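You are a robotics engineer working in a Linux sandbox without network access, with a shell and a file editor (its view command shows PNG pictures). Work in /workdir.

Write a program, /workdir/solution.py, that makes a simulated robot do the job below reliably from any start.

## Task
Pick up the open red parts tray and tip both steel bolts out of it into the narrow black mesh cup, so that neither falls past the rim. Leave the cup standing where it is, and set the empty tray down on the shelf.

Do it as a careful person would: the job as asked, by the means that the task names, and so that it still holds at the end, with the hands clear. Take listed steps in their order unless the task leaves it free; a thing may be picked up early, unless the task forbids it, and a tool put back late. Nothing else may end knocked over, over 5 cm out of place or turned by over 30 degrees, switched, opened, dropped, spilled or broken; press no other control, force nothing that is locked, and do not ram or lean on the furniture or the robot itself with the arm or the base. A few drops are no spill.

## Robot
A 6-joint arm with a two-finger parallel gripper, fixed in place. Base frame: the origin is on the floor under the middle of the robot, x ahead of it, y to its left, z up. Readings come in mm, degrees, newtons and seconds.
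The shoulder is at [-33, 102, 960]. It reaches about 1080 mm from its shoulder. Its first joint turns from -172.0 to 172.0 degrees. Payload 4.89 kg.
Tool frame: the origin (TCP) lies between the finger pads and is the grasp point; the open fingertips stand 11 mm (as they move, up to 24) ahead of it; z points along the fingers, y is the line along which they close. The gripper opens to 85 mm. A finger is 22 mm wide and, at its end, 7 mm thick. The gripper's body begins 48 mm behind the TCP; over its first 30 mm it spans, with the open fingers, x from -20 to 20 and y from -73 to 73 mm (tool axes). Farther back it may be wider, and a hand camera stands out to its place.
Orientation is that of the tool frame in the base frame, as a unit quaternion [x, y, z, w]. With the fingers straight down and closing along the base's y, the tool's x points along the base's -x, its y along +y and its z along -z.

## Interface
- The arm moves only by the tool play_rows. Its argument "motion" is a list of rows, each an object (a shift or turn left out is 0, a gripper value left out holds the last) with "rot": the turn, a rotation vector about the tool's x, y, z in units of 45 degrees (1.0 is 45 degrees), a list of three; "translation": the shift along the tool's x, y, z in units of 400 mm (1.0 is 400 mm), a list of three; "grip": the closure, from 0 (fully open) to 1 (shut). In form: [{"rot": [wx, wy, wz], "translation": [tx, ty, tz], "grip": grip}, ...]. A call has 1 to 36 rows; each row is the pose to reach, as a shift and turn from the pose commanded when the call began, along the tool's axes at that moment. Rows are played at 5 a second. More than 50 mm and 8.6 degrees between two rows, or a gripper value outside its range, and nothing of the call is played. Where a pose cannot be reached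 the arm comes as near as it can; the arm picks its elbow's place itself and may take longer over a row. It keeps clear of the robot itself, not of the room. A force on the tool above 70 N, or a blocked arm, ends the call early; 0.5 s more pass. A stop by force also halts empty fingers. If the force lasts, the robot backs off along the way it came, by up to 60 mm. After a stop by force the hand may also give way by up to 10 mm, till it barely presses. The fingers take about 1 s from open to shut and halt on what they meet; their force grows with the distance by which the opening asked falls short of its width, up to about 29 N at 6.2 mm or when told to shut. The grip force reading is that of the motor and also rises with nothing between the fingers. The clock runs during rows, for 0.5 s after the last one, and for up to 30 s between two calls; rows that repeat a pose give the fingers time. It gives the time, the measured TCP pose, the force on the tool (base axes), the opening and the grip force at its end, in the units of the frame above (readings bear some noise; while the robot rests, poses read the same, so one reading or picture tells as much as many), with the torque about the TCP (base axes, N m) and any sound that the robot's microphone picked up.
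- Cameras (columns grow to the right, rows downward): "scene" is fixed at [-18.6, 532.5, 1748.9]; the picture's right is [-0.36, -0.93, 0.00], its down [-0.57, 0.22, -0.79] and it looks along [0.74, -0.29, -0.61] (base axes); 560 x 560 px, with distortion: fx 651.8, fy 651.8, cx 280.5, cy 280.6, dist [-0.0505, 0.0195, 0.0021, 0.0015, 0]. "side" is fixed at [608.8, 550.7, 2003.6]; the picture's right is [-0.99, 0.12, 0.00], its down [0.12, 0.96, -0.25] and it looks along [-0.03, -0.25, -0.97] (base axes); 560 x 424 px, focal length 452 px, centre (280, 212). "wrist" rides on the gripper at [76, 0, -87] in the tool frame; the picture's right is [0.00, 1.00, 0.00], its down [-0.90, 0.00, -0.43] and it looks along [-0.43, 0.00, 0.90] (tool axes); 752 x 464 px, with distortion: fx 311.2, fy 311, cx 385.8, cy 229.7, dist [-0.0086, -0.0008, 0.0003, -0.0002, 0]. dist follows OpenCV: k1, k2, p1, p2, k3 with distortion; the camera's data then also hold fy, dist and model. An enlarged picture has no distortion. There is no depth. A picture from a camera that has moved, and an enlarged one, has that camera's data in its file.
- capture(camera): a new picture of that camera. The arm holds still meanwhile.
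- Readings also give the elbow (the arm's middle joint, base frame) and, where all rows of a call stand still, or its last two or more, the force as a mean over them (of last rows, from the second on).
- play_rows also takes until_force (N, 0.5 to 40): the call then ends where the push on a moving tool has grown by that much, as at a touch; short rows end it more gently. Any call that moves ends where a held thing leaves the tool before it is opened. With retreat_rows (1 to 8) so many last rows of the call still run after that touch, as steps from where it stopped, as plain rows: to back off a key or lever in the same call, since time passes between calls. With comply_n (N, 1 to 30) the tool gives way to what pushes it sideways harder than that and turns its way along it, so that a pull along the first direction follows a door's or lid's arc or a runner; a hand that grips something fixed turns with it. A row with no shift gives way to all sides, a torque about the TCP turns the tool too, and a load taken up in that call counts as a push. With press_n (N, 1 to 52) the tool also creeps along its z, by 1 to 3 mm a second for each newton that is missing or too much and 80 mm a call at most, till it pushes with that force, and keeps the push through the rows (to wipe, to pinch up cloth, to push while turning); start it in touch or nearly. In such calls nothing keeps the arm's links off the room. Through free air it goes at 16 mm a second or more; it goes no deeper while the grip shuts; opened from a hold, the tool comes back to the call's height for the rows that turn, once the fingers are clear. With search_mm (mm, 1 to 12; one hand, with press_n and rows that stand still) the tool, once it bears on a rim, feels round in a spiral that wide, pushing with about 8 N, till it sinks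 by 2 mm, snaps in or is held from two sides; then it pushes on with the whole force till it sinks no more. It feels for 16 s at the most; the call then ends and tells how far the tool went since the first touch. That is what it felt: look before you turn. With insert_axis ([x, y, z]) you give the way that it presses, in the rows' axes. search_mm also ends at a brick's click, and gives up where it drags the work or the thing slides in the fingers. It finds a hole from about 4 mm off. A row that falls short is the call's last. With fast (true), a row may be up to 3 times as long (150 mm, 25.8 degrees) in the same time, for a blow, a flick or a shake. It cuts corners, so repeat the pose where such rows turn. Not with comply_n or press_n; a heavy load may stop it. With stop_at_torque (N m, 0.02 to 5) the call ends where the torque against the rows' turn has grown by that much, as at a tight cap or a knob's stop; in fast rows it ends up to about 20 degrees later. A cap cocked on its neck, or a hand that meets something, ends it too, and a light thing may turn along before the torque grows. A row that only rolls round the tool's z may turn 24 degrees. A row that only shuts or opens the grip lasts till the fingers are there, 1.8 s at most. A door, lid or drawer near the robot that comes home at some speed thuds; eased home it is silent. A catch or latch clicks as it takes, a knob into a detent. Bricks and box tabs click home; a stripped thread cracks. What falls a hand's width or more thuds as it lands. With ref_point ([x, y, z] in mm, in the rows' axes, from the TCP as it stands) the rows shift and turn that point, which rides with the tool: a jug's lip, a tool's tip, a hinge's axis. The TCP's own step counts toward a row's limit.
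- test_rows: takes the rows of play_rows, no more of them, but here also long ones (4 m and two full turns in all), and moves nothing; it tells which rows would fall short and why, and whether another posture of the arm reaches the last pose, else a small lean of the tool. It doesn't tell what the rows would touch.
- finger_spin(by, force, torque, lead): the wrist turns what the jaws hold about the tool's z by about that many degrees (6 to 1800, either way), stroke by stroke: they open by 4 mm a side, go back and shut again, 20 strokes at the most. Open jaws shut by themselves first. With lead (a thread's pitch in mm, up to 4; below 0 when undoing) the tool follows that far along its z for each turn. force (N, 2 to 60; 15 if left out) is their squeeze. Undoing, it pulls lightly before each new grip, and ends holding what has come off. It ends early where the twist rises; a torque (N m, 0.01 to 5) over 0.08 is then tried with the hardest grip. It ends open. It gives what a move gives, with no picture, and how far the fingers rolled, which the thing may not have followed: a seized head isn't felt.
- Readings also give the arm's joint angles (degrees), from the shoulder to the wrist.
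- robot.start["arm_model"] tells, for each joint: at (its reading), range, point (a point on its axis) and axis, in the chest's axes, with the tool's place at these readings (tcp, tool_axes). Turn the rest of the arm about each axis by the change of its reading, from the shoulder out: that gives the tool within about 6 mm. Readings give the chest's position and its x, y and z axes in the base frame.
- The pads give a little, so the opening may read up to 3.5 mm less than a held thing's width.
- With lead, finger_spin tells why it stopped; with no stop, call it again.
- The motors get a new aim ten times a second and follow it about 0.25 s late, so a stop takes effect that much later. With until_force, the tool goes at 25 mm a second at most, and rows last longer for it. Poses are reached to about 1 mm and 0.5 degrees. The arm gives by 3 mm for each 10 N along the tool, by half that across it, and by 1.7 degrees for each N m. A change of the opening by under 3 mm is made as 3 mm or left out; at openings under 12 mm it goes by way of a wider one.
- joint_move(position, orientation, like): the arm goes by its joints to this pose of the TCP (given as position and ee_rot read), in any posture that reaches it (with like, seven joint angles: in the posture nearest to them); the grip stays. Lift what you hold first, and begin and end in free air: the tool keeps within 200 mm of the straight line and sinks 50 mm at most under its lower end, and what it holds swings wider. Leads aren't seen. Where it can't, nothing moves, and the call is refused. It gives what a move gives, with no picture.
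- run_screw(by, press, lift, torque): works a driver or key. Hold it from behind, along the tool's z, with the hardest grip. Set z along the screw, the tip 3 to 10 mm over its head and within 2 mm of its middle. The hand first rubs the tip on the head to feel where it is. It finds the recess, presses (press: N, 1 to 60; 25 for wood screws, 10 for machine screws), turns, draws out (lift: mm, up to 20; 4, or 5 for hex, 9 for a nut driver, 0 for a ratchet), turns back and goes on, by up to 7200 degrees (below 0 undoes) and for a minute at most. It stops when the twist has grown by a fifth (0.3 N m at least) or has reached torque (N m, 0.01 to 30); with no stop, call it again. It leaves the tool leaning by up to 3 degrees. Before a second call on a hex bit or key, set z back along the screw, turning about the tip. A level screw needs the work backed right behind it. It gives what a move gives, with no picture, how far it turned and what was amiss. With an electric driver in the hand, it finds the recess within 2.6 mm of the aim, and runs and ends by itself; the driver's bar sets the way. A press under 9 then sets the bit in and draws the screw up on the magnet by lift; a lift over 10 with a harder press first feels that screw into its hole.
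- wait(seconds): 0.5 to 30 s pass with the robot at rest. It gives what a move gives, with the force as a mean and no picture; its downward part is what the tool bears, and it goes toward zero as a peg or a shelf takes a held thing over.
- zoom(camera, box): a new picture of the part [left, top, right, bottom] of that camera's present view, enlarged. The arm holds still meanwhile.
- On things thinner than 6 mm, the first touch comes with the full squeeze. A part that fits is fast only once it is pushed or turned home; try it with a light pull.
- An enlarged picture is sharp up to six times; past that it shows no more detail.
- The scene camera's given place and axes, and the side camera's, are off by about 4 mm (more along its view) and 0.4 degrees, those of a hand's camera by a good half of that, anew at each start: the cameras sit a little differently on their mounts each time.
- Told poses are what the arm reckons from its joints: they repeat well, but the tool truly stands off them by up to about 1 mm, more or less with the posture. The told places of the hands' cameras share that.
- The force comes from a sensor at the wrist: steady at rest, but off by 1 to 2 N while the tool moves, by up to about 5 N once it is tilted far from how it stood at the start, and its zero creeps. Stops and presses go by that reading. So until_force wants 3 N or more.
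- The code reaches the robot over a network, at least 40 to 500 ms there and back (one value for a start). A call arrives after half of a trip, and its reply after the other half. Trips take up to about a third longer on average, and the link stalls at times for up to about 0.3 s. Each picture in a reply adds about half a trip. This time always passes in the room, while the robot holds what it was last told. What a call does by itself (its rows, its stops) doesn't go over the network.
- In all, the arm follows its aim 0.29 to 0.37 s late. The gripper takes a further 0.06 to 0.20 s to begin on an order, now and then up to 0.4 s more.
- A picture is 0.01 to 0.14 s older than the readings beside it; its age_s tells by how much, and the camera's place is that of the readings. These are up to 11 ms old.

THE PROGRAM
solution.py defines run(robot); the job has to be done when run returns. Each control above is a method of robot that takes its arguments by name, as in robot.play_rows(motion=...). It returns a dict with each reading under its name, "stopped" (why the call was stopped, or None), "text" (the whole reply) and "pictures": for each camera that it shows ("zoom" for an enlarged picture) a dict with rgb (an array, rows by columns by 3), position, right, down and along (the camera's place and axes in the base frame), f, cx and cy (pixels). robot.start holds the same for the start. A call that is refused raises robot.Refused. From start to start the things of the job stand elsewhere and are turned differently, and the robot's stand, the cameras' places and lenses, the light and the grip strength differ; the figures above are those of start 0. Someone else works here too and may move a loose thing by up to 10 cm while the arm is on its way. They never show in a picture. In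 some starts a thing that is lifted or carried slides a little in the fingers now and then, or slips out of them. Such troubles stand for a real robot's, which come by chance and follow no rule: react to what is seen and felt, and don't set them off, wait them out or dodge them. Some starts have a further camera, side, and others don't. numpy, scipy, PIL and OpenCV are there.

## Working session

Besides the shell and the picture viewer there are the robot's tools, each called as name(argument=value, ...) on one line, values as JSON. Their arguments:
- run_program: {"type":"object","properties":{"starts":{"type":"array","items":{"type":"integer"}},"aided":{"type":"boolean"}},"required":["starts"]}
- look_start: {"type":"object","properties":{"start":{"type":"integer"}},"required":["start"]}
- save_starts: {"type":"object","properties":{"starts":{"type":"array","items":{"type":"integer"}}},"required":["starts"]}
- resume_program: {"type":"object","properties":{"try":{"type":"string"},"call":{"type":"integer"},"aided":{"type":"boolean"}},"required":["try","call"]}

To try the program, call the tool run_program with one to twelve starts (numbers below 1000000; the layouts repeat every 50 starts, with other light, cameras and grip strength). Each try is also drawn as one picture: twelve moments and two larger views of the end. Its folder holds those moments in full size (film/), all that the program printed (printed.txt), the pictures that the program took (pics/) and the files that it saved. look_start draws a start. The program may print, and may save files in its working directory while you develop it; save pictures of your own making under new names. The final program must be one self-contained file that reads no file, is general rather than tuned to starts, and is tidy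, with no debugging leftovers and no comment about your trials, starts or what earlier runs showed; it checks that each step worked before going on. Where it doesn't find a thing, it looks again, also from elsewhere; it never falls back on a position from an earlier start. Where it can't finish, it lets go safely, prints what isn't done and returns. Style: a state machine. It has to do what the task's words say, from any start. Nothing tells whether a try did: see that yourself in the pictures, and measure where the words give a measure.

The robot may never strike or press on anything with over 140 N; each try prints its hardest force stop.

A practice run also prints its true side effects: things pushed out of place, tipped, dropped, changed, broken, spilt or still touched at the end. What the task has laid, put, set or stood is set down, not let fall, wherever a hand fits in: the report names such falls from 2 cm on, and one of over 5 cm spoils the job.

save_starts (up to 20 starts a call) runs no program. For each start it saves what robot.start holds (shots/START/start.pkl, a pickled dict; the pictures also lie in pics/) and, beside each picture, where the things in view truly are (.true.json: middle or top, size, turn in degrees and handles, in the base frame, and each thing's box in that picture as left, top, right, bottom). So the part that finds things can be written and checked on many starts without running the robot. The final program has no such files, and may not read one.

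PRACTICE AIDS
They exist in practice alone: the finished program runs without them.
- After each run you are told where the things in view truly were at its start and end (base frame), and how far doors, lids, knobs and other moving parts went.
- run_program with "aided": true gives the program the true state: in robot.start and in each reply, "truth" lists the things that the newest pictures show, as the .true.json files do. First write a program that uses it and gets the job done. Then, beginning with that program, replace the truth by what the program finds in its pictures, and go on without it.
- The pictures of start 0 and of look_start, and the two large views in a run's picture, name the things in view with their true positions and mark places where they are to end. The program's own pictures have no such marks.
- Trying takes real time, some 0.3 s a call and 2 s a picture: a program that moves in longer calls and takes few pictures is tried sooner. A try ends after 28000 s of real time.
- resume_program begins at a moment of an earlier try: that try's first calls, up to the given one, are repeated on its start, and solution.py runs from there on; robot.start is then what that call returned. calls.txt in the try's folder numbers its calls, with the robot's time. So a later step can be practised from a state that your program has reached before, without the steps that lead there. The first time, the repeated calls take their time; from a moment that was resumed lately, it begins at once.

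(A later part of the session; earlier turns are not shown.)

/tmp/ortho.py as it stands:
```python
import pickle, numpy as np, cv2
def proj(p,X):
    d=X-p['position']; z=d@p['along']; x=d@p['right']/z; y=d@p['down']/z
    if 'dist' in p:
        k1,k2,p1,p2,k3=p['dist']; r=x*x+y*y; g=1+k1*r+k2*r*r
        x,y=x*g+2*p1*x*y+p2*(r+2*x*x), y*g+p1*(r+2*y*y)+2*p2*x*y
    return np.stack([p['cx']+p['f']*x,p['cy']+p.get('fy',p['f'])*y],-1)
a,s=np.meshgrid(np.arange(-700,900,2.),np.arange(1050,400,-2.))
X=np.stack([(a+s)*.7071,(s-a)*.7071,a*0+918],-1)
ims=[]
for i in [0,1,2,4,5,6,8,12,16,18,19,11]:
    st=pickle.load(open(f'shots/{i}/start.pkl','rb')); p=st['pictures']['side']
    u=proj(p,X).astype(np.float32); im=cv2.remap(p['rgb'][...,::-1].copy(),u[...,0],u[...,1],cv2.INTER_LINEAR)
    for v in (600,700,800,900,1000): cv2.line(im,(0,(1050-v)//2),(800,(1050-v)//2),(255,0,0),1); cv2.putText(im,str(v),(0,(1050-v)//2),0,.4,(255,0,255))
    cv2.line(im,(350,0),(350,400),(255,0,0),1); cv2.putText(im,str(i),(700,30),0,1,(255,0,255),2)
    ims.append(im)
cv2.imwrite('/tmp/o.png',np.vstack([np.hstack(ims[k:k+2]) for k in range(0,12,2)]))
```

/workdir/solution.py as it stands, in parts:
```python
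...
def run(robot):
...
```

```bash
cd /workdir; cat > dev/p0_head.py <<'E'
"""Tip two bolts out of a red parts tray into a mesh cup, then set the tray down.

Lengths are in mm and angles in degrees. Poses are 4 x 4 matrices in the base frame.
The tray's own frame has its origin under the middle of its floor, x along its length,
y toward its high back wall and z up.
"""
import itertools
from dataclasses import dataclass

import cv2
import numpy as np
from scipy import ndimage
from scipy.optimize import least_squares
from scipy.spatial import ConvexHull
from scipy.spatial.transform import Rotation

# The things of the job.
TRAY_HALF_LENGTH, TRAY_HALF_WIDTH, TRAY_HEIGHT = 57.5, 42.4, 52.4
TRAY_FRONT_HEIGHT, TRAY_KNEE, TRAY_WALL = 29.5, -14.7, 2.5
TRAY = np.array([[side * x, y, z] for side in (-1, 1) for x, y, z in (
    (TRAY_HALF_LENGTH, TRAY_HALF_WIDTH, TRAY_HEIGHT),
    (TRAY_HALF_LENGTH, TRAY_KNEE, TRAY_HEIGHT),
    (TRAY_HALF_LENGTH, -TRAY_HALF_WIDTH, TRAY_FRONT_HEIGHT),
    (TRAY_HALF_LENGTH, TRAY_HALF_WIDTH, TRAY_FRONT_HEIGHT),
    (55.0, 41.0, 0.0),
    (55.0, -40.7, 0.0))])
TRAY_FACES = np.unique(ConvexHull(TRAY).equations.round(4), axis=0)
CUP_RADIUS, CUP_MOUTH, CUP_HEIGHT = 40.0, 36.0, 98.0
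SHELF_DEPTH = 260.0
UP = np.array([0.0, 0.0, 1.0])


# ---------------------------------------------------------------- geometry

def turn(axis, degrees):
    """Rotation matrices about the x, y or z axis (0, 1, 2), for any array of angles."""
    angle = np.radians(np.asarray(degrees, float))
    i, j = (axis + 1) % 3, (axis + 2) % 3
    matrix = np.zeros(angle.shape + (3, 3))
    matrix[..., axis, axis] = 1
    matrix[..., i, i] = matrix[..., j, j] = np.cos(angle)
    matrix[..., j, i], matrix[..., i, j] = np.sin(angle), -np.sin(angle)
    return matrix


def frame(rotation, position):
    rotation, position = np.asarray(rotation, float), np.asarray(position, float)
    pose = np.zeros(np.broadcast_shapes(rotation.shape[:-2], position.shape[:-1]) + (4, 4))
    pose[..., :3, :3], pose[..., :3, 3], pose[..., 3, 3] = rotation, position, 1
    return pose


def shifted(pose, by):
    return frame(pose[..., :3, :3], pose[..., :3, 3] + by)


def place(pose, points):
    """Points given in a pose's own frame, in the frame that holds the pose."""
    return points @ np.swapaxes(pose[..., :3, :3], -1, -2) + pose[..., None, :3, 3]


def nudge(change):
    """The pose for a shift (first three values) and a rotation vector (last three)."""
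    return frame(Rotation.from_rotvec(change[3:], degrees=True).as_matrix(), change[:3])


def difference(start, end):
    """Shift and rotation vector from one pose to another, along the first one's axes."""
    step = np.linalg.inv(start) @ end
    return np.r_[step[:3, 3], Rotation.from_matrix(step[:3, :3]).as_rotvec(degrees=True)]


def heading(pose):
    return np.degrees(np.arctan2(pose[..., 1, 0], pose[..., 0, 0]))


def wrap(degrees):
    return (degrees + 180) % 360 - 180


def norm(vectors):
    return np.linalg.norm(vectors, axis=-1)


def circle(radius, count):
    angle = np.arange(count) * 2 * np.pi / count
    return radius * np.stack([np.cos(angle), np.sin(angle), 0 * angle], 1)


def subdivide(poses, step, angle):
    """The path through the poses, without the first, in steps of at most that size."""
    path = []
    for start, end in zip(poses, poses[1:]):
        change = difference(start, end)
        count = int(np.ceil(max(norm(change[:3]) / step, norm(change[3:]) / angle, 1e-3)))
        path += [start @ nudge(change * (k + 1) / count) for k in range(count)]
    return path

E
cat > dev/p1_arm.py <<'E'

# ---------------------------------------------------------------- the arm and the room

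# Balls (x, y, z, radius) that wrap the nearly shut hand, its camera and the last link.
HAND = np.array(
    [[sx * x, sy * y, z, r] for sx in (-1, 1) for sy in (-1, 1)
     for x, y, z, r in ((6, 12, 17, 7), (6, 14, -5, 8), (9, 30, -30, 12), (6, 54, -58, 15))]
    + [[0, 48, -82, 24], [0, -48, -82, 24], [0, 0, -60, 22], [82, 0, -98, 33], [55, 0, -115, 28]]
    + [[0, 0, z, 44] for z in (-105, -140, -180, -220, -265)], float)
LINK_RADIUS = 50.0


class Arm:
    """Closed-form kinematics of the arm with its elbow up, from the robot's own model."""

    def __init__(self, start):
        model, used = start["arm_model"], [0, 1, 3, 4, 5, 6]
        axes, origin = np.array(start["chest axes"]), np.array(start["chest position"])
        points = np.array(model["point"])[used] @ axes + origin
        across, out = np.array(model["axis"])[[1, 5]] @ axes
        self.limits = np.array(model["range"])[used]
        self.base = points[0]
        self.upper, self.fore = (norm(np.cross(points[k + 1] - points[k], across)) for k in (1, 2))
        self.offset = (points[4] - points[0]) @ across
        self.wrist = (points[4] - points[5]) @ out
        tcp = np.array(model["tcp"]) @ axes + origin
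        self.hand = norm(np.cross(tcp - points[4], out))

    def solve(self, tool):
        """Joint angles, spare reach, and points on the wrist and forearm for tool poses."""
        x, z = tool[..., :3, 0], tool[..., :3, 2]
        centre = tool[..., :3, 3] - self.hand * z - self.base
        q1 = np.arctan2(centre[..., 1], centre[..., 0]) - np.arcsin(
            self.offset / np.maximum(norm(centre[..., :2]), self.offset))
        radial = np.stack([np.cos(q1), np.sin(q1), 0 * q1], -1)
        across = np.cross(UP, radial)
        q5 = np.arccos(np.clip((z * across).sum(-1), -1, 1))
        out = np.cross(z, across) / np.maximum(np.sin(q5), 1e-6)[..., None]
        knuckle = centre - self.wrist * out
        r, h = (knuckle * radial).sum(-1), knuckle[..., 2]
        span = np.hypot(r, h)
        q3 = np.arccos(np.clip(
            (span ** 2 - self.upper ** 2 - self.fore ** 2) / (2 * self.upper * self.fore), -1, 1))
        q2 = np.arctan2(r, h) - np.arctan2(
            self.fore * np.sin(q3), self.upper + self.fore * np.cos(q3))
        q4 = q2 + q3 + np.pi / 2 - np.arctan2((out * radial).sum(-1), out[..., 2])
        q4 = (q4 + np.radians(76)) % (2 * np.pi) - np.radians(76)
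        q6 = np.arctan2(-(x * np.cross(z, out)).sum(-1), -(x * out).sum(-1))
        elbow = self.upper * (np.sin(q2)[..., None] * radial + np.cos(q2)[..., None] * UP)
        forearm_end = knuckle - self.offset * across
        links = [centre - 50 * out, knuckle - 20 * out, knuckle - 70 * across,
                 forearm_end - 15 * across]
        links += [forearm_end + part * (elbow - forearm_end) for part in (0.15, 0.3, 0.5)]
        return (np.degrees(np.stack([q1, q2, q3, q4, q5, q6], -1)),
                self.upper + self.fore - span, np.stack(links, -2) + self.base)

    def pose(self, joints):
        q1, q2, q3, q4, q5, q6 = np.moveaxis(np.asarray(joints, float), -1, 0)
        swing = turn(2, q1)
        upper, fore, last = (swing @ turn(1, angle) for angle in (q2, q2 + q3, q2 + q3 - q4))
        rotation = last @ turn(0, 90 - q5) @ turn(1, 180) @ turn(2, q6)
        position = (self.base + self.upper * upper[..., 2] + self.fore * fore[..., 2]
                    + self.offset * swing[..., 1] + self.wrist * last[..., 0]
                    + self.hand * rotation[..., 2])
        return frame(rotation, position)


class Room:
    """The shelf, the wall behind it and the clutter on it."""

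    CELL, TOP = 6.0, 330.0

    def __init__(self, level, inward, front, wall, middle):
        self.level, self.inward, self.front, self.wall = level, inward, front, wall
        self.along = np.cross(inward, UP)
        self.axes = np.array([self.along, inward, UP])
        self.corner = np.array([middle @ self.along - 700, front - 120, level])
        self.shape = (int(1400 / self.CELL), int((wall - front + 120) / self.CELL) + 1,
                      int(self.TOP / self.CELL))
        self.distance = np.full(self.shape, self.TOP)

    def cells(self):
        index = np.stack(np.meshgrid(*map(np.arange, self.shape), indexing="ij"), -1)
        return ((index + 0.5) * self.CELL + self.corner) @ self.axes

    def fill(self, occupied):
        """Take these cells, and all below them, as clutter."""
        solid = np.maximum.accumulate(occupied[..., ::-1], -1)[..., ::-1]
        if solid.any():
            self.distance = (ndimage.distance_transform_edt(~solid) - 0.5) * self.CELL

    def to_clutter(self, points):
        index = (points @ self.axes.T - self.corner) / self.CELL - 0.5
        inside = np.clip(index, 0, np.array(self.shape) - 1)
        near = ndimage.map_coordinates(self.distance, np.moveaxis(inside, -1, 0), order=1)
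        return np.hypot(near, norm(index - inside) * self.CELL)

    def to_wall(self, points):
        return self.wall - points @ self.inward

    def to_surface(self, points):
        """Height over the shelf, or over the space kept for the machine in front of it."""
        ahead = self.front - points @ self.inward
        return points[..., 2] - self.level - np.clip(0.6 * (ahead - 20), 0, 75)


def to_cup(points, cup):
    beside = norm(points[..., :2] - cup[:2]) - CUP_RADIUS
    above = points[..., 2] - cup[2] - CUP_HEIGHT
    return np.hypot(np.maximum(beside, 0), np.maximum(above, 0)) + np.minimum(
        np.maximum(beside, above), 0)

E
cat > dev/p2_plan.py <<'E'

# ---------------------------------------------------------------- planning

GRIP_HEIGHT = 49.0
FIRST_LIFT = 25.0
WALL_GAP, RIM_GAP = 7.0, 4.5
SPILL_TILT = {-1: 80.0, 1: 95.0}
LAST_TILT = {-1: 135.0, 1: 140.0}
RIM = np.concatenate([circle(radius, 72) for radius in (CUP_MOUTH, CUP_RADIUS)])
TRAY_POINTS = np.unique(np.array(
    [(a + b) / 2 for a in TRAY for b in TRAY if (abs(a - b) < 3).sum() >= 2]).round(), axis=0)


@dataclass
class Corner:
    """A corner of the tray: end is the sign of its x, side that of its y."""
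    end: int
    side: int

    @property
    def lip(self):
        height = TRAY_HEIGHT if self.side > 0 else TRAY_FRONT_HEIGHT
        return np.array([self.end * TRAY_HALF_LENGTH, self.side * TRAY_HALF_WIDTH, height])

    @property
    def bearing(self):
        """The direction, in the tray's frame, in which the bolts run."""
        slant = 45.0 if self.side > 0 else 50.0
        return self.side * (slant if self.end > 0 else 180 - slant)

    def aim(self, tilts):
        """Where the lip belongs: ahead of and to the left of the middle of the cup."""
        if self.side > 0:
            return np.interp(tilts, [90, 130], [-6, -10]), 0 * tilts
        return np.interp(tilts, [90, 130], [-6, -12]), 0 * tilts


@dataclass
class Grasp:
    """The tool's pose in the tray's frame, and the corners that it leaves free to pour from."""
    tool: np.ndarray
    corners: list


@dataclass
class Plan:
    cost: float
    grasp: Grasp
    corner: Corner
    bearing: float
    carry: np.ndarray


def wall_grasps():
    """Pinches on the three high walls, with the hand leaning in the wall's plane."""
    back, end = TRAY_HALF_WIDTH - TRAY_WALL / 2, TRAY_HALF_LENGTH - TRAY_WALL / 2
    grasps = []
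    for camera, lean in itertools.product((-1, 1), (-10, 0, 15, 30, 45)):
        pitch = turn(1, 180 - lean)
        facing = 90 + 90 * camera
        grasps.append(Grasp(frame(turn(2, facing) @ pitch, [0, back, GRIP_HEIGHT]),
                            [Corner(-1, -1), Corner(1, -1)]))
        for side in (-1, 1):
            y = 12 - max(0, -camera * lean) / 5
            grasps.append(Grasp(frame(turn(2, facing + 90) @ pitch, [side * end, y, GRIP_HEIGHT]),
                                [Corner(-side, -1), Corner(-side, 1)]))
    return grasps


def shortfall(value, least, ample):
    """0 where a margin is ample, 1 where it is the least that will do, steep beyond."""
    part = np.maximum(ample - value, 0) / (ample - least)
    return part ** 2 + 100 * (part > 1)


class Planner:
    """Rates and chooses paths. A cost of 100 or more means that a path can't be used."""

    def __init__(self, arm, room, cup):
        self.arm, self.room, self.cup = arm, room, cup

    def tool_cost(self, tool):
        """The cost of tool paths, whose poses run along the last axis before the matrices."""
        room = self.room
        joints, reach, links = self.arm.solve(tool)
        balls = np.concatenate([place(tool, HAND[:, :3]), links], -2)
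        radii = np.r_[HAND[:, 3], np.full(links.shape[-2], LINK_RADIUS)]
        gap = np.minimum.reduce([room.to_wall(balls), room.to_surface(balls),
                                 room.to_clutter(balls), to_cup(balls, self.cup)]) - radii
        small = radii < 20
        own = norm(balls[..., :len(HAND) - 2, None, :] - links[..., None, 3:, :])
        own = (own - HAND[:-2, 3:] - LINK_RADIUS).min((-1, -2))
        spare = np.minimum(joints - self.arm.limits[:, 0], self.arm.limits[:, 1] - joints).min(-1)
        cost = (shortfall(gap[..., small].min(-1), 3, 20) + shortfall(gap[..., ~small].min(-1), 6, 45)
                + shortfall(own, 5, 30) + shortfall(spare, 3, 15) + shortfall(reach, 6, 35)
                + shortfall(90 - abs(joints[..., 4] - 90), 14, 35))
        jump = abs(np.diff(joints, axis=-2)).max((-1, -2), initial=0) > 70
        return cost.max(-1) + 100 * jump

    def tray_gap(self, tray, mind_cup=True):
        points = place(tray, TRAY_POINTS)
        gap = np.minimum(self.room.to_wall(points), self.room.to_clutter(points))
        return (np.minimum(gap, to_cup(points, self.cup)) if mind_cup else gap).min(-1)

    def pour(self, grip, corner, bearings, tilts):
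        """Tray poses (bearing by tilt) for a pour, and how far each is kept from its aim."""
        room, bearings = self.room, np.asarray(bearings, float)[:, None]
        swing = turn(2, bearings)
        rotation = swing @ turn(1, tilts) @ turn(2, -corner.bearing)
        ahead, left = corner.aim(tilts)
        offset = ahead[:, None] * swing[..., 0] + left[:, None] * swing[..., 1]
        mouth = self.cup + CUP_HEIGHT * UP
        tray = frame(rotation, mouth + offset - rotation @ corner.lip)
        tool = tray @ grip
        push = np.maximum.reduce([
            WALL_GAP - room.to_wall(place(tray, TRAY)).min(-1), 0 * tray[..., 0, 0],
            (HAND[:, 3] + 20 - room.to_wall(place(tool, HAND[:, :3]))).max(-1)])
        raised = np.interp(tilts, [0, 60, 100], [45, 20, 0])[:, None] * UP
        for _ in range(3):
            moved = shifted(tool, raised - push[..., None] * room.inward)
            _, reach, links = self.arm.solve(moved)
            push += np.maximum.reduce([1.2 * (22 - reach), 0 * push,
                                       LINK_RADIUS + 25 - room.to_wall(links).min(-1)])
        tray = shifted(tray, -push[..., None] * room.inward)
        lift = np.maximum(self.rim_lift(tray), np.interp(tilts, [0, 60, 90, 110], [42, 18, 0, -14]))
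        return shifted(tray, lift[..., None] * UP), push

    def rim_lift(self, tray):
        """How far trays have to rise to stay clear of the cup's rim."""
        normals = TRAY_FACES[:, :3] @ np.swapaxes(tray[..., :3, :3], -1, -2)
        rim = self.cup + CUP_HEIGHT * UP + RIM - tray[..., None, :3, 3]
        outside = rim @ np.swapaxes(normals, -1, -2) + TRAY_FACES[:, 3] - RIM_GAP
        slope = np.where(abs(normals[..., 2]) < 1e-6, 1e-6, normals[..., 2])[..., None, :]
        leaves = np.where(slope < 0, outside / slope, np.inf).min(-1)
        enters = np.where(slope > 0, outside / slope, -np.inf).max(-1)
        return np.where(enters <= leaves, leaves, -np.inf).max(-1)

    def pour_cost(self, grip, corner, bearings):
        tilts = np.r_[0, 20, 40, 60, np.linspace(SPILL_TILT[corner.side], LAST_TILT[corner.side], 5)]
        trays, push = self.pour(grip, corner, bearings, tilts)
        astray = np.maximum(push[:, 4] - 12, push[:, 5:].max(-1))
        cost = (self.tool_cost(trays @ grip) + 4 * shortfall(-astray, -18, 0)
                + shortfall(self.tray_gap(trays, mind_cup=False).min(-1), 4, 8))
        return cost, trays[:, 0]

    def carry(self, grip, start, end):
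        """The best level path for the tray from one pose to another, and its cost."""
        room, parts = self.room, np.linspace(0, 1, 13)[1:]
        here = np.r_[start[:2, 3], max(start[2, 3], end[2, 3])]
        toward = np.sign((end[:3, 3] - here) @ room.along) * room.along
        short = wrap(heading(end) - heading(start))
        paths, lengths = [], []
        for forward, aside, bulge, spin in itertools.product(
                (0, 40, 90), (0, 50), (0, 60), (short, short - np.copysign(360, short))):
            via = here - forward * room.inward + aside * toward
            rise = [start[:3, 3] + part * (via - start[:3, 3]) for part in (0, 0.25, 0.5, 0.75, 1)]
            cross = via + parts[:, None] * (end[:3, 3] - via)
            cross -= bulge * np.sin(np.pi * parts)[:, None] * room.inward
            yaw = heading(start) + spin * np.r_[np.zeros(5), parts]
            paths.append(frame(turn(2, yaw), np.r_[rise, cross]))
            lengths.append(abs(spin) / 400 + (forward + aside + bulge) / 600)
        paths = np.array(paths)
        gap = self.tray_gap(paths)
        allowed = np.minimum(gap[:, :1] - 2, np.r_[np.full(5, 6), np.full(len(parts), 10)])
        overhang = (room.front - paths[..., :3, 3] @ room.inward).max(-1)
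        cost = (self.tool_cost(paths @ grip) + lengths + shortfall((gap - allowed).min(-1), 0, 2)
                + shortfall(gap[:, 5:].min(-1), 5, 25) + shortfall(-overhang, -40, 40))
        return cost.min(), paths[cost.argmin()]

    def plan(self, grasps, tray, held=False):
        """The cheapest grasp, carry and pour for a tray that rests, or is held, at this pose."""
        start = tray if held else shifted(tray, FIRST_LIFT * UP)
        bearings, options = np.arange(0, 360, 10.0), []
        for grasp in grasps:
            descent = shifted(tray @ grasp.tool, np.array([[0], [35], [70]]) * UP)
            first = 0 if held else self.tool_cost(descent)
            for corner in grasp.corners if first < 100 else []:
                costs, ends = self.pour_cost(grasp.tool, corner, bearings)
                options += [(first + cost, grasp, corner, bearing, end)
                            for cost, bearing, end in zip(costs, bearings, ends) if cost < 100]
        best = None
        for cost, grasp, corner, bearing, end in sorted(options, key=lambda option: option[0])[:150]:
            if best and cost >= best.cost:
                break
            extra, path = self.carry(grasp.tool, start, end)
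            if extra < 100 and (not best or cost + extra < best.cost):
                best = Plan(cost + extra, grasp, corner, bearing, path)
        return best

E
cat > dev/truthroom.py <<'E'

def truth_room(rivet):
    n=np.array([1,1,0])/2**.5; a=np.cross(n,UP); rivet=np.array(rivet,float)
    wall=rivet@n+41; room=Room(918.,n,wall-260,wall,rivet+250*a)
    C=(room.cells()-rivet*[1,1,0]-918*UP)@room.axes.T
    occ=np.zeros(room.shape,bool)
    for c,s in (((0,0),(250,50,200)),((-82,-68),(110,75,46)),((-39,-165),(154,96,34)),((-202,-150),(120,120,64)),((440,-33),(173,40,16)),((753,-105),(80,40,66)),((-420,-90),(230,200,130))):
        occ|=(abs(C[...,0]-c[0])<s[0]/2)&(abs(C[...,1]-c[1])<s[1]/2)&(C[...,2]<s[2])
    room.fill(occ); return room
E
cat > dev/plantest.py <<'E'
import sys, pickle, time, json
exec(''.join(open(f'/workdir/dev/{n}.py').read() for n in ('p0_head','p1_arm','p2_plan','truthroom')))
st=pickle.load(open('/workdir/shots/0/start.pkl','rb')); arm=Arm(st)
T=frame(Rotation.from_quat(st['ee_rot']).as_matrix(),st['position']); q=arm.solve(T)[0]
print(q, st['joint angles'], np.round(difference(T,arm.pose(q)),3), arm.upper,arm.fore,arm.offset,arm.wrist,arm.hand)
rng=np.random.default_rng(0); qq=rng.uniform([-90,-20,10,-60,20,-170],[90,60,120,260,160,170],(50,6)); print(abs(arm.solve(arm.pose(qq))[0]-qq).max(1).round(2))
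n=np.array([1,1,0])/2**.5; a=np.cross(n,UP)
def desc(p):
    if p is None: return 'NONE'
    g=p.grasp.tool; return f'cost {p.cost:.2f} grip {g[:2,3].round()} lean {np.degrees(np.arccos(-g[2,2])):.0f} corner {p.corner.end,p.corner.side} bearing {wrap(p.bearing-225):.0f} spin {np.unwrap(heading(p.carry),period=360)[-1]-heading(p.carry)[0]:.0f}'
if __name__=='__main__':
  riv={0:(50,50),1:(0,0),2:(0,0),4:(50,50),5:(-50,0),6:(50,50),8:(50,100),12:(0,100),16:(0,100),18:(0,0),19:(50,50),11:(0,0)}
  for i,(da,ds) in riv.items():
    th={t['name']:t for t in json.load(open(f'/workdir/shots/{i}/pics/000_scene.true.json'))['things']}
    room=truth_room(np.array([602,607,0])+da*a+ds*n)
    t=th['red parts tray']; tray=frame(turn(2,t['yaw']),[*t['centre'][:2],918]); cup=np.array([*th['pen pot']['centre'][:2],918.])
    t0=time.time(); p=Planner(arm,room,cup).plan(wall_grasps(),tray)
    print(i,desc(p),f'cup-wall {room.to_wall(cup):.0f}',round(time.time()-t0,1))
E
python3 dev/plantest.py
```

```text
[ 42.1760365  -15.05209995  75.93195901  60.87985907  90.
  42.06144498] [42.1, -15.1, 0.0, 75.9, 60.9, 89.9, 42.1] [ 0. -0.  0. -0. -0.  0.] 425.01097860024703 392.0274089286657 133.95971143355038 100.0356760057056 242.10608520046853
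[0. 0. 0. 0. 0. 0. 0. 0. 0. 0. 0. 0. 0. 0. 0. 0. 0. 0. 0. 0. 0. 0. 0. 0.
 0. 0. 0. 0. 0. 0. 0. 0. 0. 0. 0. 0. 0. 0. 0. 0. 0. 0. 0. 0. 0. 0. 0. 0.
 0. 0.]
0 NONE cup-wall 36 0.5
1 cost 2.36 grip [-56.  12.] lean 45 corner (1, -1) bearing 35 spin -101 cup-wall 206 0.6
2 NONE cup-wall 182 0.6
4 NONE cup-wall 153 0.5
5 cost 2.95 grip [ 0. 41.] lean 30 corner (-1, -1) bearing 55 spin -174 cup-wall 187 0.3
6 NONE cup-wall 53 0.6
8 NONE cup-wall 118 0.2
12 NONE cup-wall 36 0.6
16 NONE cup-wall 137 0.2
18 cost 4.25 grip [56.  3.] lean 45 corner (-1, 1) bearing 25 spin -250 cup-wall 119 0.5
19 NONE cup-wall 133 0.2
11 NONE cup-wall 52 0.4
```

```bash
cd /workdir; cat > /tmp/prof.py <<'E'
exec(open('/tmp/ortho.py').read().split('a,s=np')[0])
import glob
from scipy.ndimage import map_coordinates
for r in ('runs/003_start2','runs/003_start9'):
  for v in pickle.load(open(r+'/views.pkl','rb')):
    if 'dist' not in v: continue
    a,s=np.meshgrid(np.arange(270,380,2.),np.arange(600,960,1.))
    X=np.stack([(a+s)*.70711,(s-a)*.70711,a*0+918],-1); u=proj(v,X).astype(np.float32)
    im=cv2.remap(v['rgb'].astype(np.float32),u[...,0],u[...,1],cv2.INTER_LINEAR)
    p=np.median(np.log(im+5),1); c=p[:,0]-p[:,2]; 
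    g=np.gradient(p.mean(1)); gc=np.gradient(c)
    print(r,v['position'],'front',600+np.argmax(g[:100]),600+np.argmax(abs(gc[:100])),'wall',850+np.argmax(gc[250:330]),gc[250:330].max().round(3))
E
python3 /tmp/prof.py
```

```text
runs/003_start2 [ 493.   308.7 1287.4] front 642 642 wall 901 0.04
runs/003_start2 [ 476.1  215.9 1067. ] front 620 620 wall 903 0.023
runs/003_start2 [ 462.1  429.8 1118.7] front 642 642 wall 901 0.036
runs/003_start2 [ 678.5  233.  1146.5] front 655 655 wall 897 0.061
runs/003_start2 [ 612.4  351.9 1192.6] front 643 643 wall 917 0.022
runs/003_start9 [ 528.6  303.5 1287.2] front 639 642 wall 900 0.049
runs/003_start9 [ 511.   209.9 1067.4] front 622 621 wall 902 0.028
runs/003_start9 [ 498.2  423.4 1119.3] front 643 698 wall 900 0.049
runs/003_start9 [ 713.4  227.  1146.9] front 610 610 wall 898 0.067
runs/003_start9 [ 648.   345.9 1192.6] front 641 641 wall 899 0.093
```

```bash
cd /workdir; sed -i 's/rivet@n+41/rivet@n+45/' dev/truthroom.py; cat > dev/plandbg.py <<'E'
import sys
src=open('/workdir/dev/plantest.py').read().split("if __name__")[0]; exec(src)
riv={0:(50,50),1:(0,0),2:(0,0),4:(50,50),5:(-50,0),6:(50,50),8:(50,100),12:(0,100),16:(0,100),18:(0,0),19:(50,50),11:(0,0)}
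def parts(P,tool):
    room=P.room; joints, reach, links = P.arm.solve(tool)
    balls = np.concatenate([place(tool, HAND[:, :3]), links], -2); radii = np.r_[HAND[:, 3], np.full(links.shape[-2], LINK_RADIUS)]
    s=''
    for nme,g in (('wall',room.to_wall(balls)),('surf',room.to_surface(balls)),('clut',room.to_clutter(balls)),('cup',to_cup(balls,P.cup))):
        g=g-radii; k=np.unravel_index(g.argmin(),g.shape); s+=f'{nme} {g.min():.0f}@{k[0]},b{k[1]} '
    own = norm(balls[..., :len(HAND) - 2, None, :] - links[..., None, 3:, :]); own=(own - HAND[:-2, 3:] - LINK_RADIUS).min()
    return s+f'own {own:.0f} reach {reach.min():.0f}@{reach.argmin()} q4 {joints[:,3].min():.0f}..{joints[:,3].max():.0f} q5 {joints[:,4].min():.0f}..{joints[:,4].max():.0f} q6 {joints[0,5]:.0f}..{joints[-1,5]:.0f}'
i=int(sys.argv[1]); da,ds=riv[i]
th={t['name']:t for t in json.load(open(f'/workdir/shots/{i}/pics/000_scene.true.json'))['things']}
room=truth_room(np.array([602,607,0])+da*a+ds*n)
t=th['red parts tray']; tray=frame(turn(2,t['yaw']),[*t['centre'][:2],918]); cup=np.array([*th['pen pot']['centre'][:2],918.])
P=Planner(arm,room,cup); B=np.arange(0,360,10.)
for g in wall_grasps():
    d=shifted(tray @ g.tool, np.array([[0], [35], [70]]) * UP); c=P.tool_cost(d)
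    print(g.tool[:2,3].round(),(-g.tool[:3,2]).round(1),f'{c:.1f}',parts(P,d) if len(sys.argv)>2 else '')
    if c<100:
      for co in g.corners:
        cs,ends=P.pour_cost(g.tool,co,B); k=cs.argmin()
        tilts = np.r_[0, 20, 40, 60, np.linspace(SPILL_TILT[co.side], LAST_TILT[co.side], 5)]
        tr,push=P.pour(g.tool,co,[B[k]],tilts)
        print('    ',co.end,co.side,f'{cs[k]:.1f} n={(cs<100).sum()} b={wrap(B[k]-225)}',parts(P,tr[0]@g.tool),push[0,3:6].round(), 'carry %.1f'%P.carry(g.tool,shifted(tray,25*UP),ends[k])[0])
E
python3 dev/plandbg.py 2 1 | cut -c1-220
```

```text
[ 42.1760365  -15.05209995  75.93195901  60.87985907  90.
  42.06144498] [42.1, -15.1, 0.0, 75.9, 60.9, 89.9, 42.1] [ 0. -0.  0. -0. -0.  0.] 425.01097860024703 392.0274089286657 133.95971143355038 100.0356760057056 242.10608520046853
[0. 0. 0. 0. 0. 0. 0. 0. 0. 0. 0. 0. 0. 0. 0. 0. 0. 0. 0. 0. 0. 0. 0. 0.
 0. 0. 0. 0. 0. 0. 0. 0. 0. 0. 0. 0. 0. 0. 0. 0. 0. 0. 0. 0. 0. 0. 0. 0.
 0. 0.]
[ 0. 41.] [ 0.2 -0.   1. ] 0.0 wall 89@0,b25 surf 24@0,b0 clut 37@0,b16 cup 196@0,b17 own 98 reach 112@2 q4 84..93 q5 87..87 q6 17..17
     -1 -1 115.9 n=0 b=-95.0 wall 42@8,b27 surf -105@8,b27 clut 8@8,b19 cup 3@8,b29 own 3 reach 23@0 q4 78..266 q5 80..153 q6 94..-5 [-0. -0. -0.] carry 0.8
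     1 -1 222.9 n=0 b=-95.0 wall 61@8,b27 surf -131@8,b27 clut 38@7,b28 cup -37@8,b29 own 8 reach 55@8 q4 96..276 q5 90..151 q6 177..73 [-0. -0. -0.] carry 102.9
[-56.  12.] [0.  0.2 1. ] 0.0 wall 160@0,b25 surf 24@0,b0 clut 76@0,b6 cup 214@0,b19 own 73 reach 188@2 q4 97..107 q5 99..99 q6 -69..-69
     1 -1 114.6 n=0 b=-85.0 wall 47@8,b27 surf -103@8,b27 clut 16@8,b19 cup 19@8,b29 own 19 reach 23@0 q4 74..261 q5 80..145 q6 72..-5 [-0. -0. -0.] carry 1.6
     1 1 331.1 n=0 b=-85.0 wall 153@0,b19 surf -159@8,b29 clut 100@7,b27 cup 17@7,b3 own 18 reach 77@0 q4 -73..279 q5 88..135 q6 170..92 [0. 0. 0.] carry 216.5
[56. 12.] [0.  0.2 1. ] 0.0 wall 71@0,b25 surf 24@0,b0 clut 46@0,b23 cup 136@0,b19 own 74 reach 101@2 q4 90..100 q5 100..100 q6 -72..-72
     -1 -1 227.0 n=0 b=15.0 wall 56@1,b3 surf -148@8,b27 clut 129@0,b0 cup 37@0,b4 own 87 reach 23@1 q4 78..277 q5 20..100 q6 -93..24 [0. 0. 0.] carry 0.6
     -1 1 225.7 n=0 b=-65.0 wall 26@1,b3 surf -146@8,b27 clut 41@7,b28 cup -48@8,b29 own 24 reach 17@0 q4 81..273 q5 99..135 q6 -112..-170 [0. 0. 0.] carry 215.5
[ 0. 41.] [-0. -0.  1.] 0.0 wall 116@0,b16 surf 25@0,b0 clut 48@0,b16 cup 204@0,b3 own 96 reach 152@2 q4 99..108 q5 90..90 q6 18..18
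     -1 -1 219.6 n=0 b=-85.0 wall 51@8,b27 surf -119@8,b27 clut 10@8,b19 cup -18@8,b29 own 9 reach 23@0 q4 77..272 q5 90..150 q6 86..0 [-0. -0. -0.] carry 1.0
     1 -1 220.8 n=0 b=-85.0 wall 71@8,b27 surf -120@8,b27 clut 52@8,b28 cup -18@8,b29 own 6 reach 23@0 q4 77..276 q5 90..150 q6 166..81 [-0. -0. -0.] carry 1.3
[-56.  12.] [-0. -0.  1.] 0.0 wall 170@0,b17 surf 25@0,b0 clut 81@0,b6 cup 202@0,b19 own 95 reach 208@2 q4 102..112 q5 90..90 q6 -73..-73
     1 -1 118.7 n=0 b=-75.0 wall 59@2,b19 surf -119@8,b27 clut 15@8,b19 cup -2@8,b29 own 21 reach 23@0 q4 77..269 q5 90..141 q6 67..-0 [-0. -0. -0.] carry 1.3
     1 1 231.7 n=0 b=-75.0 wall 117@0,b19 surf -157@8,b29 clut 110@8,b27 cup 19@7,b3 own 18 reach 17@0 q4 76..284 q5 90..132 q6 161..101 [0. 0. 0.] carry 216.3
[56. 12.] [-0. -0.  1.] 0.0 wall 81@0,b17 surf 25@0,b0 clut 71@0,b22 cup 118@0,b19 own 96 reach 119@2 q4 96..105 q5 90..90 q6 -76..-76
     -1 -1 229.3 n=0 b=15.0 wall 57@1,b3 surf -152@8,b28 clut 125@8,b19 cup 38@0,b4 own 85 reach 23@1 q4 77..281 q5 13..90 q6 -96..31 [0. 0. 0.] carry 0.6
     -1 1 224.7 n=0 b=-75.0 wall 42@8,b27 surf -142@8,b27 clut 37@7,b28 cup -32@8,b29 own 26 reach 16@1 q4 79..268 q5 90..140 q6 -107..-176 [0. 0. 0.] carry 328.9
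[ 0. 41.] [-0.3 -0.   1. ] 0.0 wall 129@0,b7 surf 24@0,b8 clut 61@0,b7 cup 214@0,b3 own 92 reach 214@2 q4 120..130 q5 95..95 q6 19..19
     -1 -1 221.0 n=0 b=-75.0 wall 32@8,b27 surf -120@8,b27 clut 13@8,b19 cup -45@8,b29 own 5 reach 23@0 q4 81..277 q5 105..151 q6 81..2 [-0. -0. -0.] carry 0.9
     1 -1 217.7 n=0 b=-65.0 wall 57@2,b19 surf -111@8,b27 clut 95@7,b25 cup 32@8,b29 own 10 reach 23@0 q4 64..271 q5 99..139 q6 146..103 [-0. -0. -0.] carry 1.8
[-56.   9.] [-0.  -0.3  1. ] 0.0 wall 182@0,b3 surf 24@0,b8 clut 87@0,b4 cup 186@0,b19 own 108 reach 241@2 q4 108..118 q5 75..75 q6 -79..-79
     1 -1 221.8 n=0 b=-65.0 wall 28@1,b15 surf -128@8,b27 clut 11@8,b19 cup -31@8,b29 own 19 reach 23@0 q4 86..275 q5 103..139 q6 63..3 [-0. -0. -0.] carry 0.9
     1 1 224.6 n=0 b=-65.0 wall 92@1,b19 surf -136@8,b29 clut 117@8,b27 cup 25@7,b3 own 11 reach 16@1 q4 65..277 q5 98..133 q6 149..111 [-0.  0.  0.] carry 102.5
[56.  9.] [-0.  -0.3  1. ] 0.0 wall 93@0,b3 surf 24@0,b8 clut 101@1,b0 cup 93@0,b19 own 108 reach 147@2 q4 102..111 q5 75..75 q6 -80..-80
     -1 -1 326.0 n=0 b=-115.0 wall 26@7,b27 surf -109@8,b27 clut 6@7,b28 cup -28@8,b29 own -65 reach 26@8 q4 110..280 q5 96..171 q6 25..-122 [-0. -0.  9.] carry 0.7
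     -1 1 120.4 n=0 b=35.0 wall 21@1,b19 surf -130@8,b25 clut 126@0,b8 cup 25@7,b7 own 88 reach 17@0 q4 -53..81 q5 16..96 q6 159..-25 [-0. -0. -0.] carry 216.3
[ 0. 41.] [-0.5 -0.   0.9] 0.0 wall 140@0,b7 surf 24@0,b8 clut 41@0,b19 cup 224@0,b3 own 87 reach 272@2 q4 143..153 q5 101..101 q6 19..19
     -1 -1 223.5 n=0 b=-55.0 wall 45@8,b27 surf -122@8,b27 clut 31@8,b19 cup -73@8,b29 own 8 reach 23@0 q4 93..282 q5 118..139 q6 66..19 [ 0. -0. -0.] carry 0.7
     1 -1 111.6 n=0 b=-55.0 wall 28@2,b19 surf -85@8,b27 clut 88@8,b25 cup 38@8,b2 own 13 reach 23@2 q4 54..260 q5 110..140 q6 140..117 [-0. -0. -0.] carry 103.3
[-56.   6.] [-0.  -0.5  0.9] 0.0 wall 193@0,b3 surf 24@0,b8 clut 86@0,b4 cup 177@0,b19 own 119 reach 272@2 q4 113..123 q5 60..60 q6 -84..-84
     1 -1 225.0 n=0 b=-45.0 wall 20@0,b16 surf -132@8,b27 clut 29@8,b19 cup -57@8,b29 own 20 reach 36@0 q4 105..283 q5 113..126 q6 48..19 [-0. -0.  0.] carry 1.1
     1 1 118.7 n=0 b=-55.0 wall 56@2,b19 surf -120@8,b29 clut 132@8,b25 cup 32@8,b3 own 16 reach 20@2 q4 55..265 q5 110..134 q6 142..125 [-0.  0.  0.] carry 103.9
[56.  6.] [-0.  -0.5  0.9] 0.0 wall 104@0,b3 surf 24@0,b8 clut 100@0,b11 cup 79@0,b19 own 119 reach 175@2 q4 106..115 q5 60..60 q6 -85..-85
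     -1 -1 323.0 n=0 b=-115.0 wall 71@6,b27 surf -145@8,b27 clut 34@6,b28 cup -34@8,b29 own -44 reach 73@8 q4 132..284 q5 104..157 q6 25..-113 [-0. -0. -0.] carry 0.7
     -1 1 110.2 n=0 b=25.0 wall 53@2,b19 surf -80@8,b25 clut 148@0,b19 cup 32@8,b7 own 89 reach 17@0 q4 -41..70 q5 17..98 q6 166..-19 [-0. -0. -0.] carry 212.1
[ 0. 41.] [-0.7 -0.   0.7] 0.5 wall 142@0,b4 surf 23@0,b27 clut 17@0,b19 cup 233@0,b3 own 82 reach 320@2 q4 167..177 q5 106..106 q6 17..17
     -1 -1 329.4 n=0 b=-15.0 wall 31@0,b7 surf -142@7,b29 clut 67@8,b27 cup -21@8,b28 own 15 reach 84@8 q4 143..284 q5 102..117 q6 25..62 [0. 0. 0.] carry 0.6
     1 -1 108.0 n=0 b=-45.0 wall 41@3,b19 surf -65@8,b29 clut 105@7,b27 cup 43@8,b2 own 22 reach 23@2 q4 46..244 q5 122..141 q6 139..134 [-0. -0.  0.] carry 104.4
[-56.   3.] [-0.  -0.7  0.7] 101.0 wall 202@0,b3 surf 6@0,b19 clut 87@0,b4 cup 173@0,b19 own 128 reach 302@2 q4 114..125 q5 45..45 q6 -91..-91
[56.  3.] [-0.  -0.7  0.7] 0.2 wall 114@0,b3 surf 26@0,b8 clut 88@0,b11 cup 73@0,b19 own 128 reach 201@2 q4 109..118 q5 45..45 q6 -91..-91
     -1 -1 318.0 n=0 b=-125.0 wall 76@5,b27 surf -157@8,b27 clut 36@5,b28 cup -23@7,b29 own -46 reach 84@6 q4 150..283 q5 98..159 q6 34..-119 [-0. -0. -0.] carry 0.8
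     -1 1 103.0 n=0 b=25.0 wall 88@0,b25 surf -21@8,b25 clut 127@0,b19 cup 18@0,b19 own 85 reach 21@3 q4 -21..48 q5 27..102 q6 167..6 [57. -0. -0.] carry 103.4
[ 0. 41.] [-0.2  0.   1. ] 0.0 wall 86@0,b19 surf 24@0,b0 clut 53@0,b19 cup 209@0,b19 own 93 reach 193@2 q4 113..122 q5 93..93 q6 -161..-161
     -1 -1 222.2 n=0 b=-75.0 wall 54@8,b27 surf -126@8,b27 clut 41@7,b28 cup -39@8,b29 own 9 reach 23@0 q4 80..277 q5 100..146 q6 -100..-174 [-0. -0. -0.] carry 0.9
     1 -1 227.6 n=0 b=-55.0 wall 114@1,b21 surf -152@8,b29 clut 117@8,b16 cup 30@8,b14 own 13 reach 23@0 q4 69..274 q5 97..120 q6 -43..-65 [-0. -0. -0.] carry 1.2
[-56.  10.] [-0.  -0.2  1. ] 0.0 wall 161@0,b19 surf 24@0,b0 clut 86@0,b10 cup 213@0,b16 own 104 reach 230@2 q4 107..116 q5 80..80 q6 103..103
     1 -1 222.3 n=0 b=-65.0 wall 32@1,b3 surf -130@8,b27 clut 53@8,b28 cup -22@8,b29 own 22 reach 23@1 q4 83..275 q5 99..136 q6 -118..-174 [-0. -0. -0.] carry 1.1
     1 1 234.7 n=0 b=15.0 wall 39@1,b3 surf -177@8,b28 clut 116@0,b0 cup 23@7,b15 own 86 reach 17@0 q4 78..276 q5 22..100 q6 -98..18 [-0. -0. -0.] carry 216.0
[56. 10.] [-0.  -0.2  1. ] 0.4 wall 72@0,b19 surf 24@0,b0 clut 21@0,b19 cup 155@0,b16 own 104 reach 138@2 q4 100..109 q5 80..80 q6 101..101
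     -1 -1 325.6 n=0 b=-85.0 wall 147@8,b27 surf -135@8,b27 clut 96@8,b27 cup 24@8,b29 own 13 reach 62@0 q4 -75..274 q5 89..138 q6 175..96 [-0. -0. -0.] carry 102.2
     -1 1 120.1 n=0 b=-85.0 wall 40@8,b27 surf -129@8,b27 clut -10@8,b19 cup -13@8,b29 own 22 reach 16@1 q4 77..262 q5 80..143 q6 79..-1 [0. 0. 0.] carry 203.5
[ 0. 41.] [ 0. -0.  1.] 0.0 wall 72@0,b19 surf 25@0,b0 clut 48@0,b17 cup 199@0,b19 own 96 reach 152@2 q4 99..108 q5 90..90 q6 -162..-162
     -1 -1 220.9 n=0 b=-85.0 wall 51@8,b27 surf -119@8,b27 clut 39@8,b28 cup -18@8,b29 own 9 reach 23@0 q4 77..272 q5 90..150 q6 -94..-180 [-0. -0. -0.] carry 1.0
     1 -1 227.7 n=0 b=-65.0 wall 126@1,b21 surf -148@8,b29 clut 103@8,b16 cup 26@8,b14 own 13 reach 23@0 q4 77..278 q5 90..124 q6 -33..-74 [-0. -0. -0.] carry 0.9
[-56.  12.] [0. 0. 1.] 0.0 wall 148@0,b19 surf 25@0,b0 clut 80@0,b19 cup 224@0,b7 own 96 reach 208@2 q4 102..112 q5 90..90 q6 107..107
     1 -1 124.1 n=0 b=45.0 wall 23@0,b19 surf -139@8,b25 clut 123@0,b12 cup 49@7,b7 own 83 reach 22@8 q4 -58..89 q5 17..90 q6 143..-26 [0. 0. 0.] carry 0.8
     1 1 241.6 n=0 b=-65.0 wall 164@1,b7 surf -192@8,b29 clut 134@8,b16 cup 19@7,b15 own 18 reach 17@0 q4 76..284 q5 90..118 q6 -30..-67 [-0.  0.  0.] carry 215.8
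[56. 12.] [0. 0. 1.] 101.3 wall 60@0,b19 surf 25@0,b0 clut 1@0,b19 cup 170@0,b7 own 96 reach 119@2 q4 96..105 q5 90..90 q6 104..104
[ 0. 41.] [ 0.3 -0.   1. ] 0.2 wall 54@0,b19 surf 24@0,b8 clut 32@0,b17 cup 188@0,b19 own 99 reach 92@2 q4 77..86 q5 86..86 q6 -164..-164
     -1 -1 117.7 n=0 b=-85.0 wall 122@8,b27 surf -116@8,b27 clut 90@7,b25 cup 28@8,b29 own 22 reach 23@0 q4 76..266 q5 75..137 q6 -98..-168 [-0. -0. -0.] carry 1.0
     1 -1 232.5 n=0 b=-75.0 wall 138@0,b7 surf -164@8,b29 clut 94@8,b16 cup 19@8,b15 own 23 reach 50@0 q4 100..281 q5 84..120 q6 -22..-82 [-0. -0. -0.] carry 1.0
[-56.  12.] [0.  0.3 1. ] 0.0 wall 134@0,b19 surf 24@0,b8 clut 58@0,b19 cup 235@0,b7 own 84 reach 178@2 q4 94..104 q5 104..104 q6 113..113
     1 -1 113.2 n=0 b=35.0 wall 27@1,b19 surf -96@8,b25 clut 138@0,b12 cup 50@8,b7 own 90 reach 23@1 q4 -50..79 q5 18..97 q6 154..-24 [0. 0. 0.] carry 0.8
     1 1 343.0 n=0 b=-5.0 wall 62@1,b0 surf -198@8,b29 clut 121@8,b19 cup 15@8,b15 own 73 reach 17@0 q4 -75..281 q5 28..75 q6 -88..8 [-0. -0. -0.] carry 215.9
[56. 12.] [0.  0.3 1. ] 102.8 wall 46@0,b19 surf 24@0,b8 clut -21@0,b19 cup 184@0,b7 own 84 reach 93@2 q4 88..97 q5 104..104 q6 110..110
[ 0. 41.] [ 0.5 -0.   0.9] 0.7 wall 21@0,b25 surf 24@0,b8 clut 20@2,b17 cup 178@0,b29 own 102 reach 36@2 q4 53..64 q5 82..82 q6 -167..-167
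     -1 -1 108.0 n=0 b=15.0 wall 93@3,b19 surf -64@8,b25 clut 166@8,b27 cup 38@8,b6 own 92 reach 23@2 q4 -49..82 q5 11..94 q6 172..-22 [0. 0. 0.] carry 203.7
     1 -1 227.1 n=0 b=-115.0 wall 48@6,b27 surf -150@8,b27 clut 11@6,b28 cup -62@8,b29 own -38 reach 44@8 q4 132..273 q5 99..155 q6 16..-121 [-0. -0. -0.] carry 1.7
[-56.  12.] [0.  0.5 0.9] 0.2 wall 106@0,b25 surf 24@0,b8 clut 27@0,b19 cup 247@0,b7 own 73 reach 149@2 q4 84..94 q5 116..116 q6 120..120
     1 -1 105.2 n=0 b=25.0 wall 68@2,b19 surf -43@8,b25 clut 157@0,b19 cup 57@8,b7 own 87 reach 23@2 q4 -34..73 q5 18..100 q6 162..-15 [0. 0. 0.] carry 1.0
     1 1 340.5 n=0 b=-25.0 wall 89@0,b0 surf -195@8,b29 clut 112@0,b12 cup 11@8,b15 own 69 reach 28@0 q4 -73..280 q5 37..63 q6 -68..-7 [-0. -0. -0.] carry 215.5
[56. 12.] [0.  0.5 0.9] 103.9 wall 18@0,b25 surf 24@0,b8 clut -32@0,b19 cup 186@0,b4 own 72 reach 68@2 q4 77..87 q5 117..117 q6 116..116
[ 0. 41.] [ 0.7 -0.   0.7] 307.8 wall -22@0,b25 surf 26@0,b8 clut 14@1,b17 cup 150@0,b29 own 97 reach -14@2 q4 23..38 q5 80..80 q6 -170..-170
[-56.  12.] [0.  0.7 0.7] 101.6 wall 72@0,b25 surf 26@0,b8 clut -4@0,b19 cup 253@0,b4 own 61 reach 122@2 q4 71..80 q5 128..128 q6 130..130
[56. 12.] [0.  0.7 0.7] 104.9 wall -16@0,b25 surf 26@0,b8 clut -41@0,b23 cup 184@0,b4 own 59 reach 43@2 q4 64..73 q5 129..129 q6 125..125
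```

```bash
cd /workdir; cat > dev/exp1.py <<'E'

def pose_of(r): return frame(Rotation.from_quat(r['ee_rot']).as_matrix(), r['position'])
class Rig:
    def __init__(s,robot): s.robot=robot; s.r=robot.start; s.arm=Arm(robot.start)
    @property
    def pose(s): return pose_of(s.r)
    def play(s,path,grip=None,**kw):
        for k in range(0,len(path),36):
            rows=[]
            for p in path[k:k+36]:
                d=difference(s.pose,p); row={'translation':(d[:3]/400).tolist(),'rot':(d[3:]/45).tolist()}
                if grip is not None: row['grip']=grip
                rows.append(row)
            s.r=s.robot.play_rows(motion=rows,**kw)
            if s.r['stopped']: print('STOP',s.r['stopped']); return
    def go(s,poses,step=30,ang=7,**kw): s.play(subdivide([s.pose]+list(poses),step,ang),**kw)
    def swing(s,T,**kw):
        q0=s.arm.solve(s.pose)[0]; q1=s.arm.solve(T)[0]
        s.go(s.arm.pose(np.linspace(q0,q1,int(abs(q1-q0).max()/6)+2)[1:]),45,8,**kw)
def run(robot):
    rig=Rig(robot); T={t['name']:t for t in robot.start['truth']}
    t=T['red parts tray']; tray=frame(turn(2,t['yaw']),[*t['centre'][:2],918]); cup=np.array([*T['pen pot']['centre'][:2],918.])
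    rig.swing(frame(turn(1,180),[620,330,1250]))
    r=robot.capture(camera='wrist'); riv=[t for t in r['truth'] if t['name']=='rivet set box'][0]['centre']
    room=truth_room(riv); P=Planner(rig.arm,room,cup); plan=P.plan(wall_grasps(),tray); g=plan.grasp.tool
    print(plan.cost,plan.corner,plan.bearing,g.round(2))
    G=tray@g
    rig.swing(shifted(G,150*UP),grip=0.74); rig.go([shifted(G,40*UP)]); robot.capture(camera='wrist'); rig.go([G],10); print(rig.r['width'],rig.r['force'])
    robot.capture(camera='wrist')
    rig.play([G]*3,grip=1.0); print(rig.r['width'],rig.r['force'],rig.r['finger_force'])
    rig.go([shifted(G,25*UP)],8); print(rig.r['width'],rig.r['force'],rig.r['torque'],rig.r['finger_force']); robot.capture(camera='wrist')
    rig.go(plan.carry[1:]@g,20,6); robot.capture(camera='wrist')
    tilts=np.arange(0,136,2.5); trays=P.pour(g,plan.corner,[plan.bearing],tilts)[0][0]
    for k in range(2,len(tilts),2):
        rig.play(list(trays[k-1:k+1]@g))
        r=rig.r
        if k%6==0 or k>34: r=robot.capture(camera='wrist')
        inv=np.linalg.inv(rig.pose@np.linalg.inv(g))
        print(tilts[k],rig.r['width'],rig.r['force'],rig.r.get('sound'),[(t['name'][:5],place(inv,np.array([t['centre']]))[0].round().tolist()) for t in r['truth'] if 'bolt' in t['name'] or 'tray' in t['name']])
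    robot.capture(camera='scene')
    rig.go(trays[::-1][::3]@g,25,8); rig.go(plan.carry[::-1]@g,25,7); rig.go([shifted(G,5*UP)],10); rig.go([shifted(G,-4*UP)],3,until_force=4); print(rig.r['text'])
    rig.play([rig.pose]*2,grip=0.74); rig.go([shifted(G,120*UP)])
E
cat dev/{p0_head,p1_arm,p2_plan,truthroom,exp1}.py > solution.py
```

```text
(no output)
```

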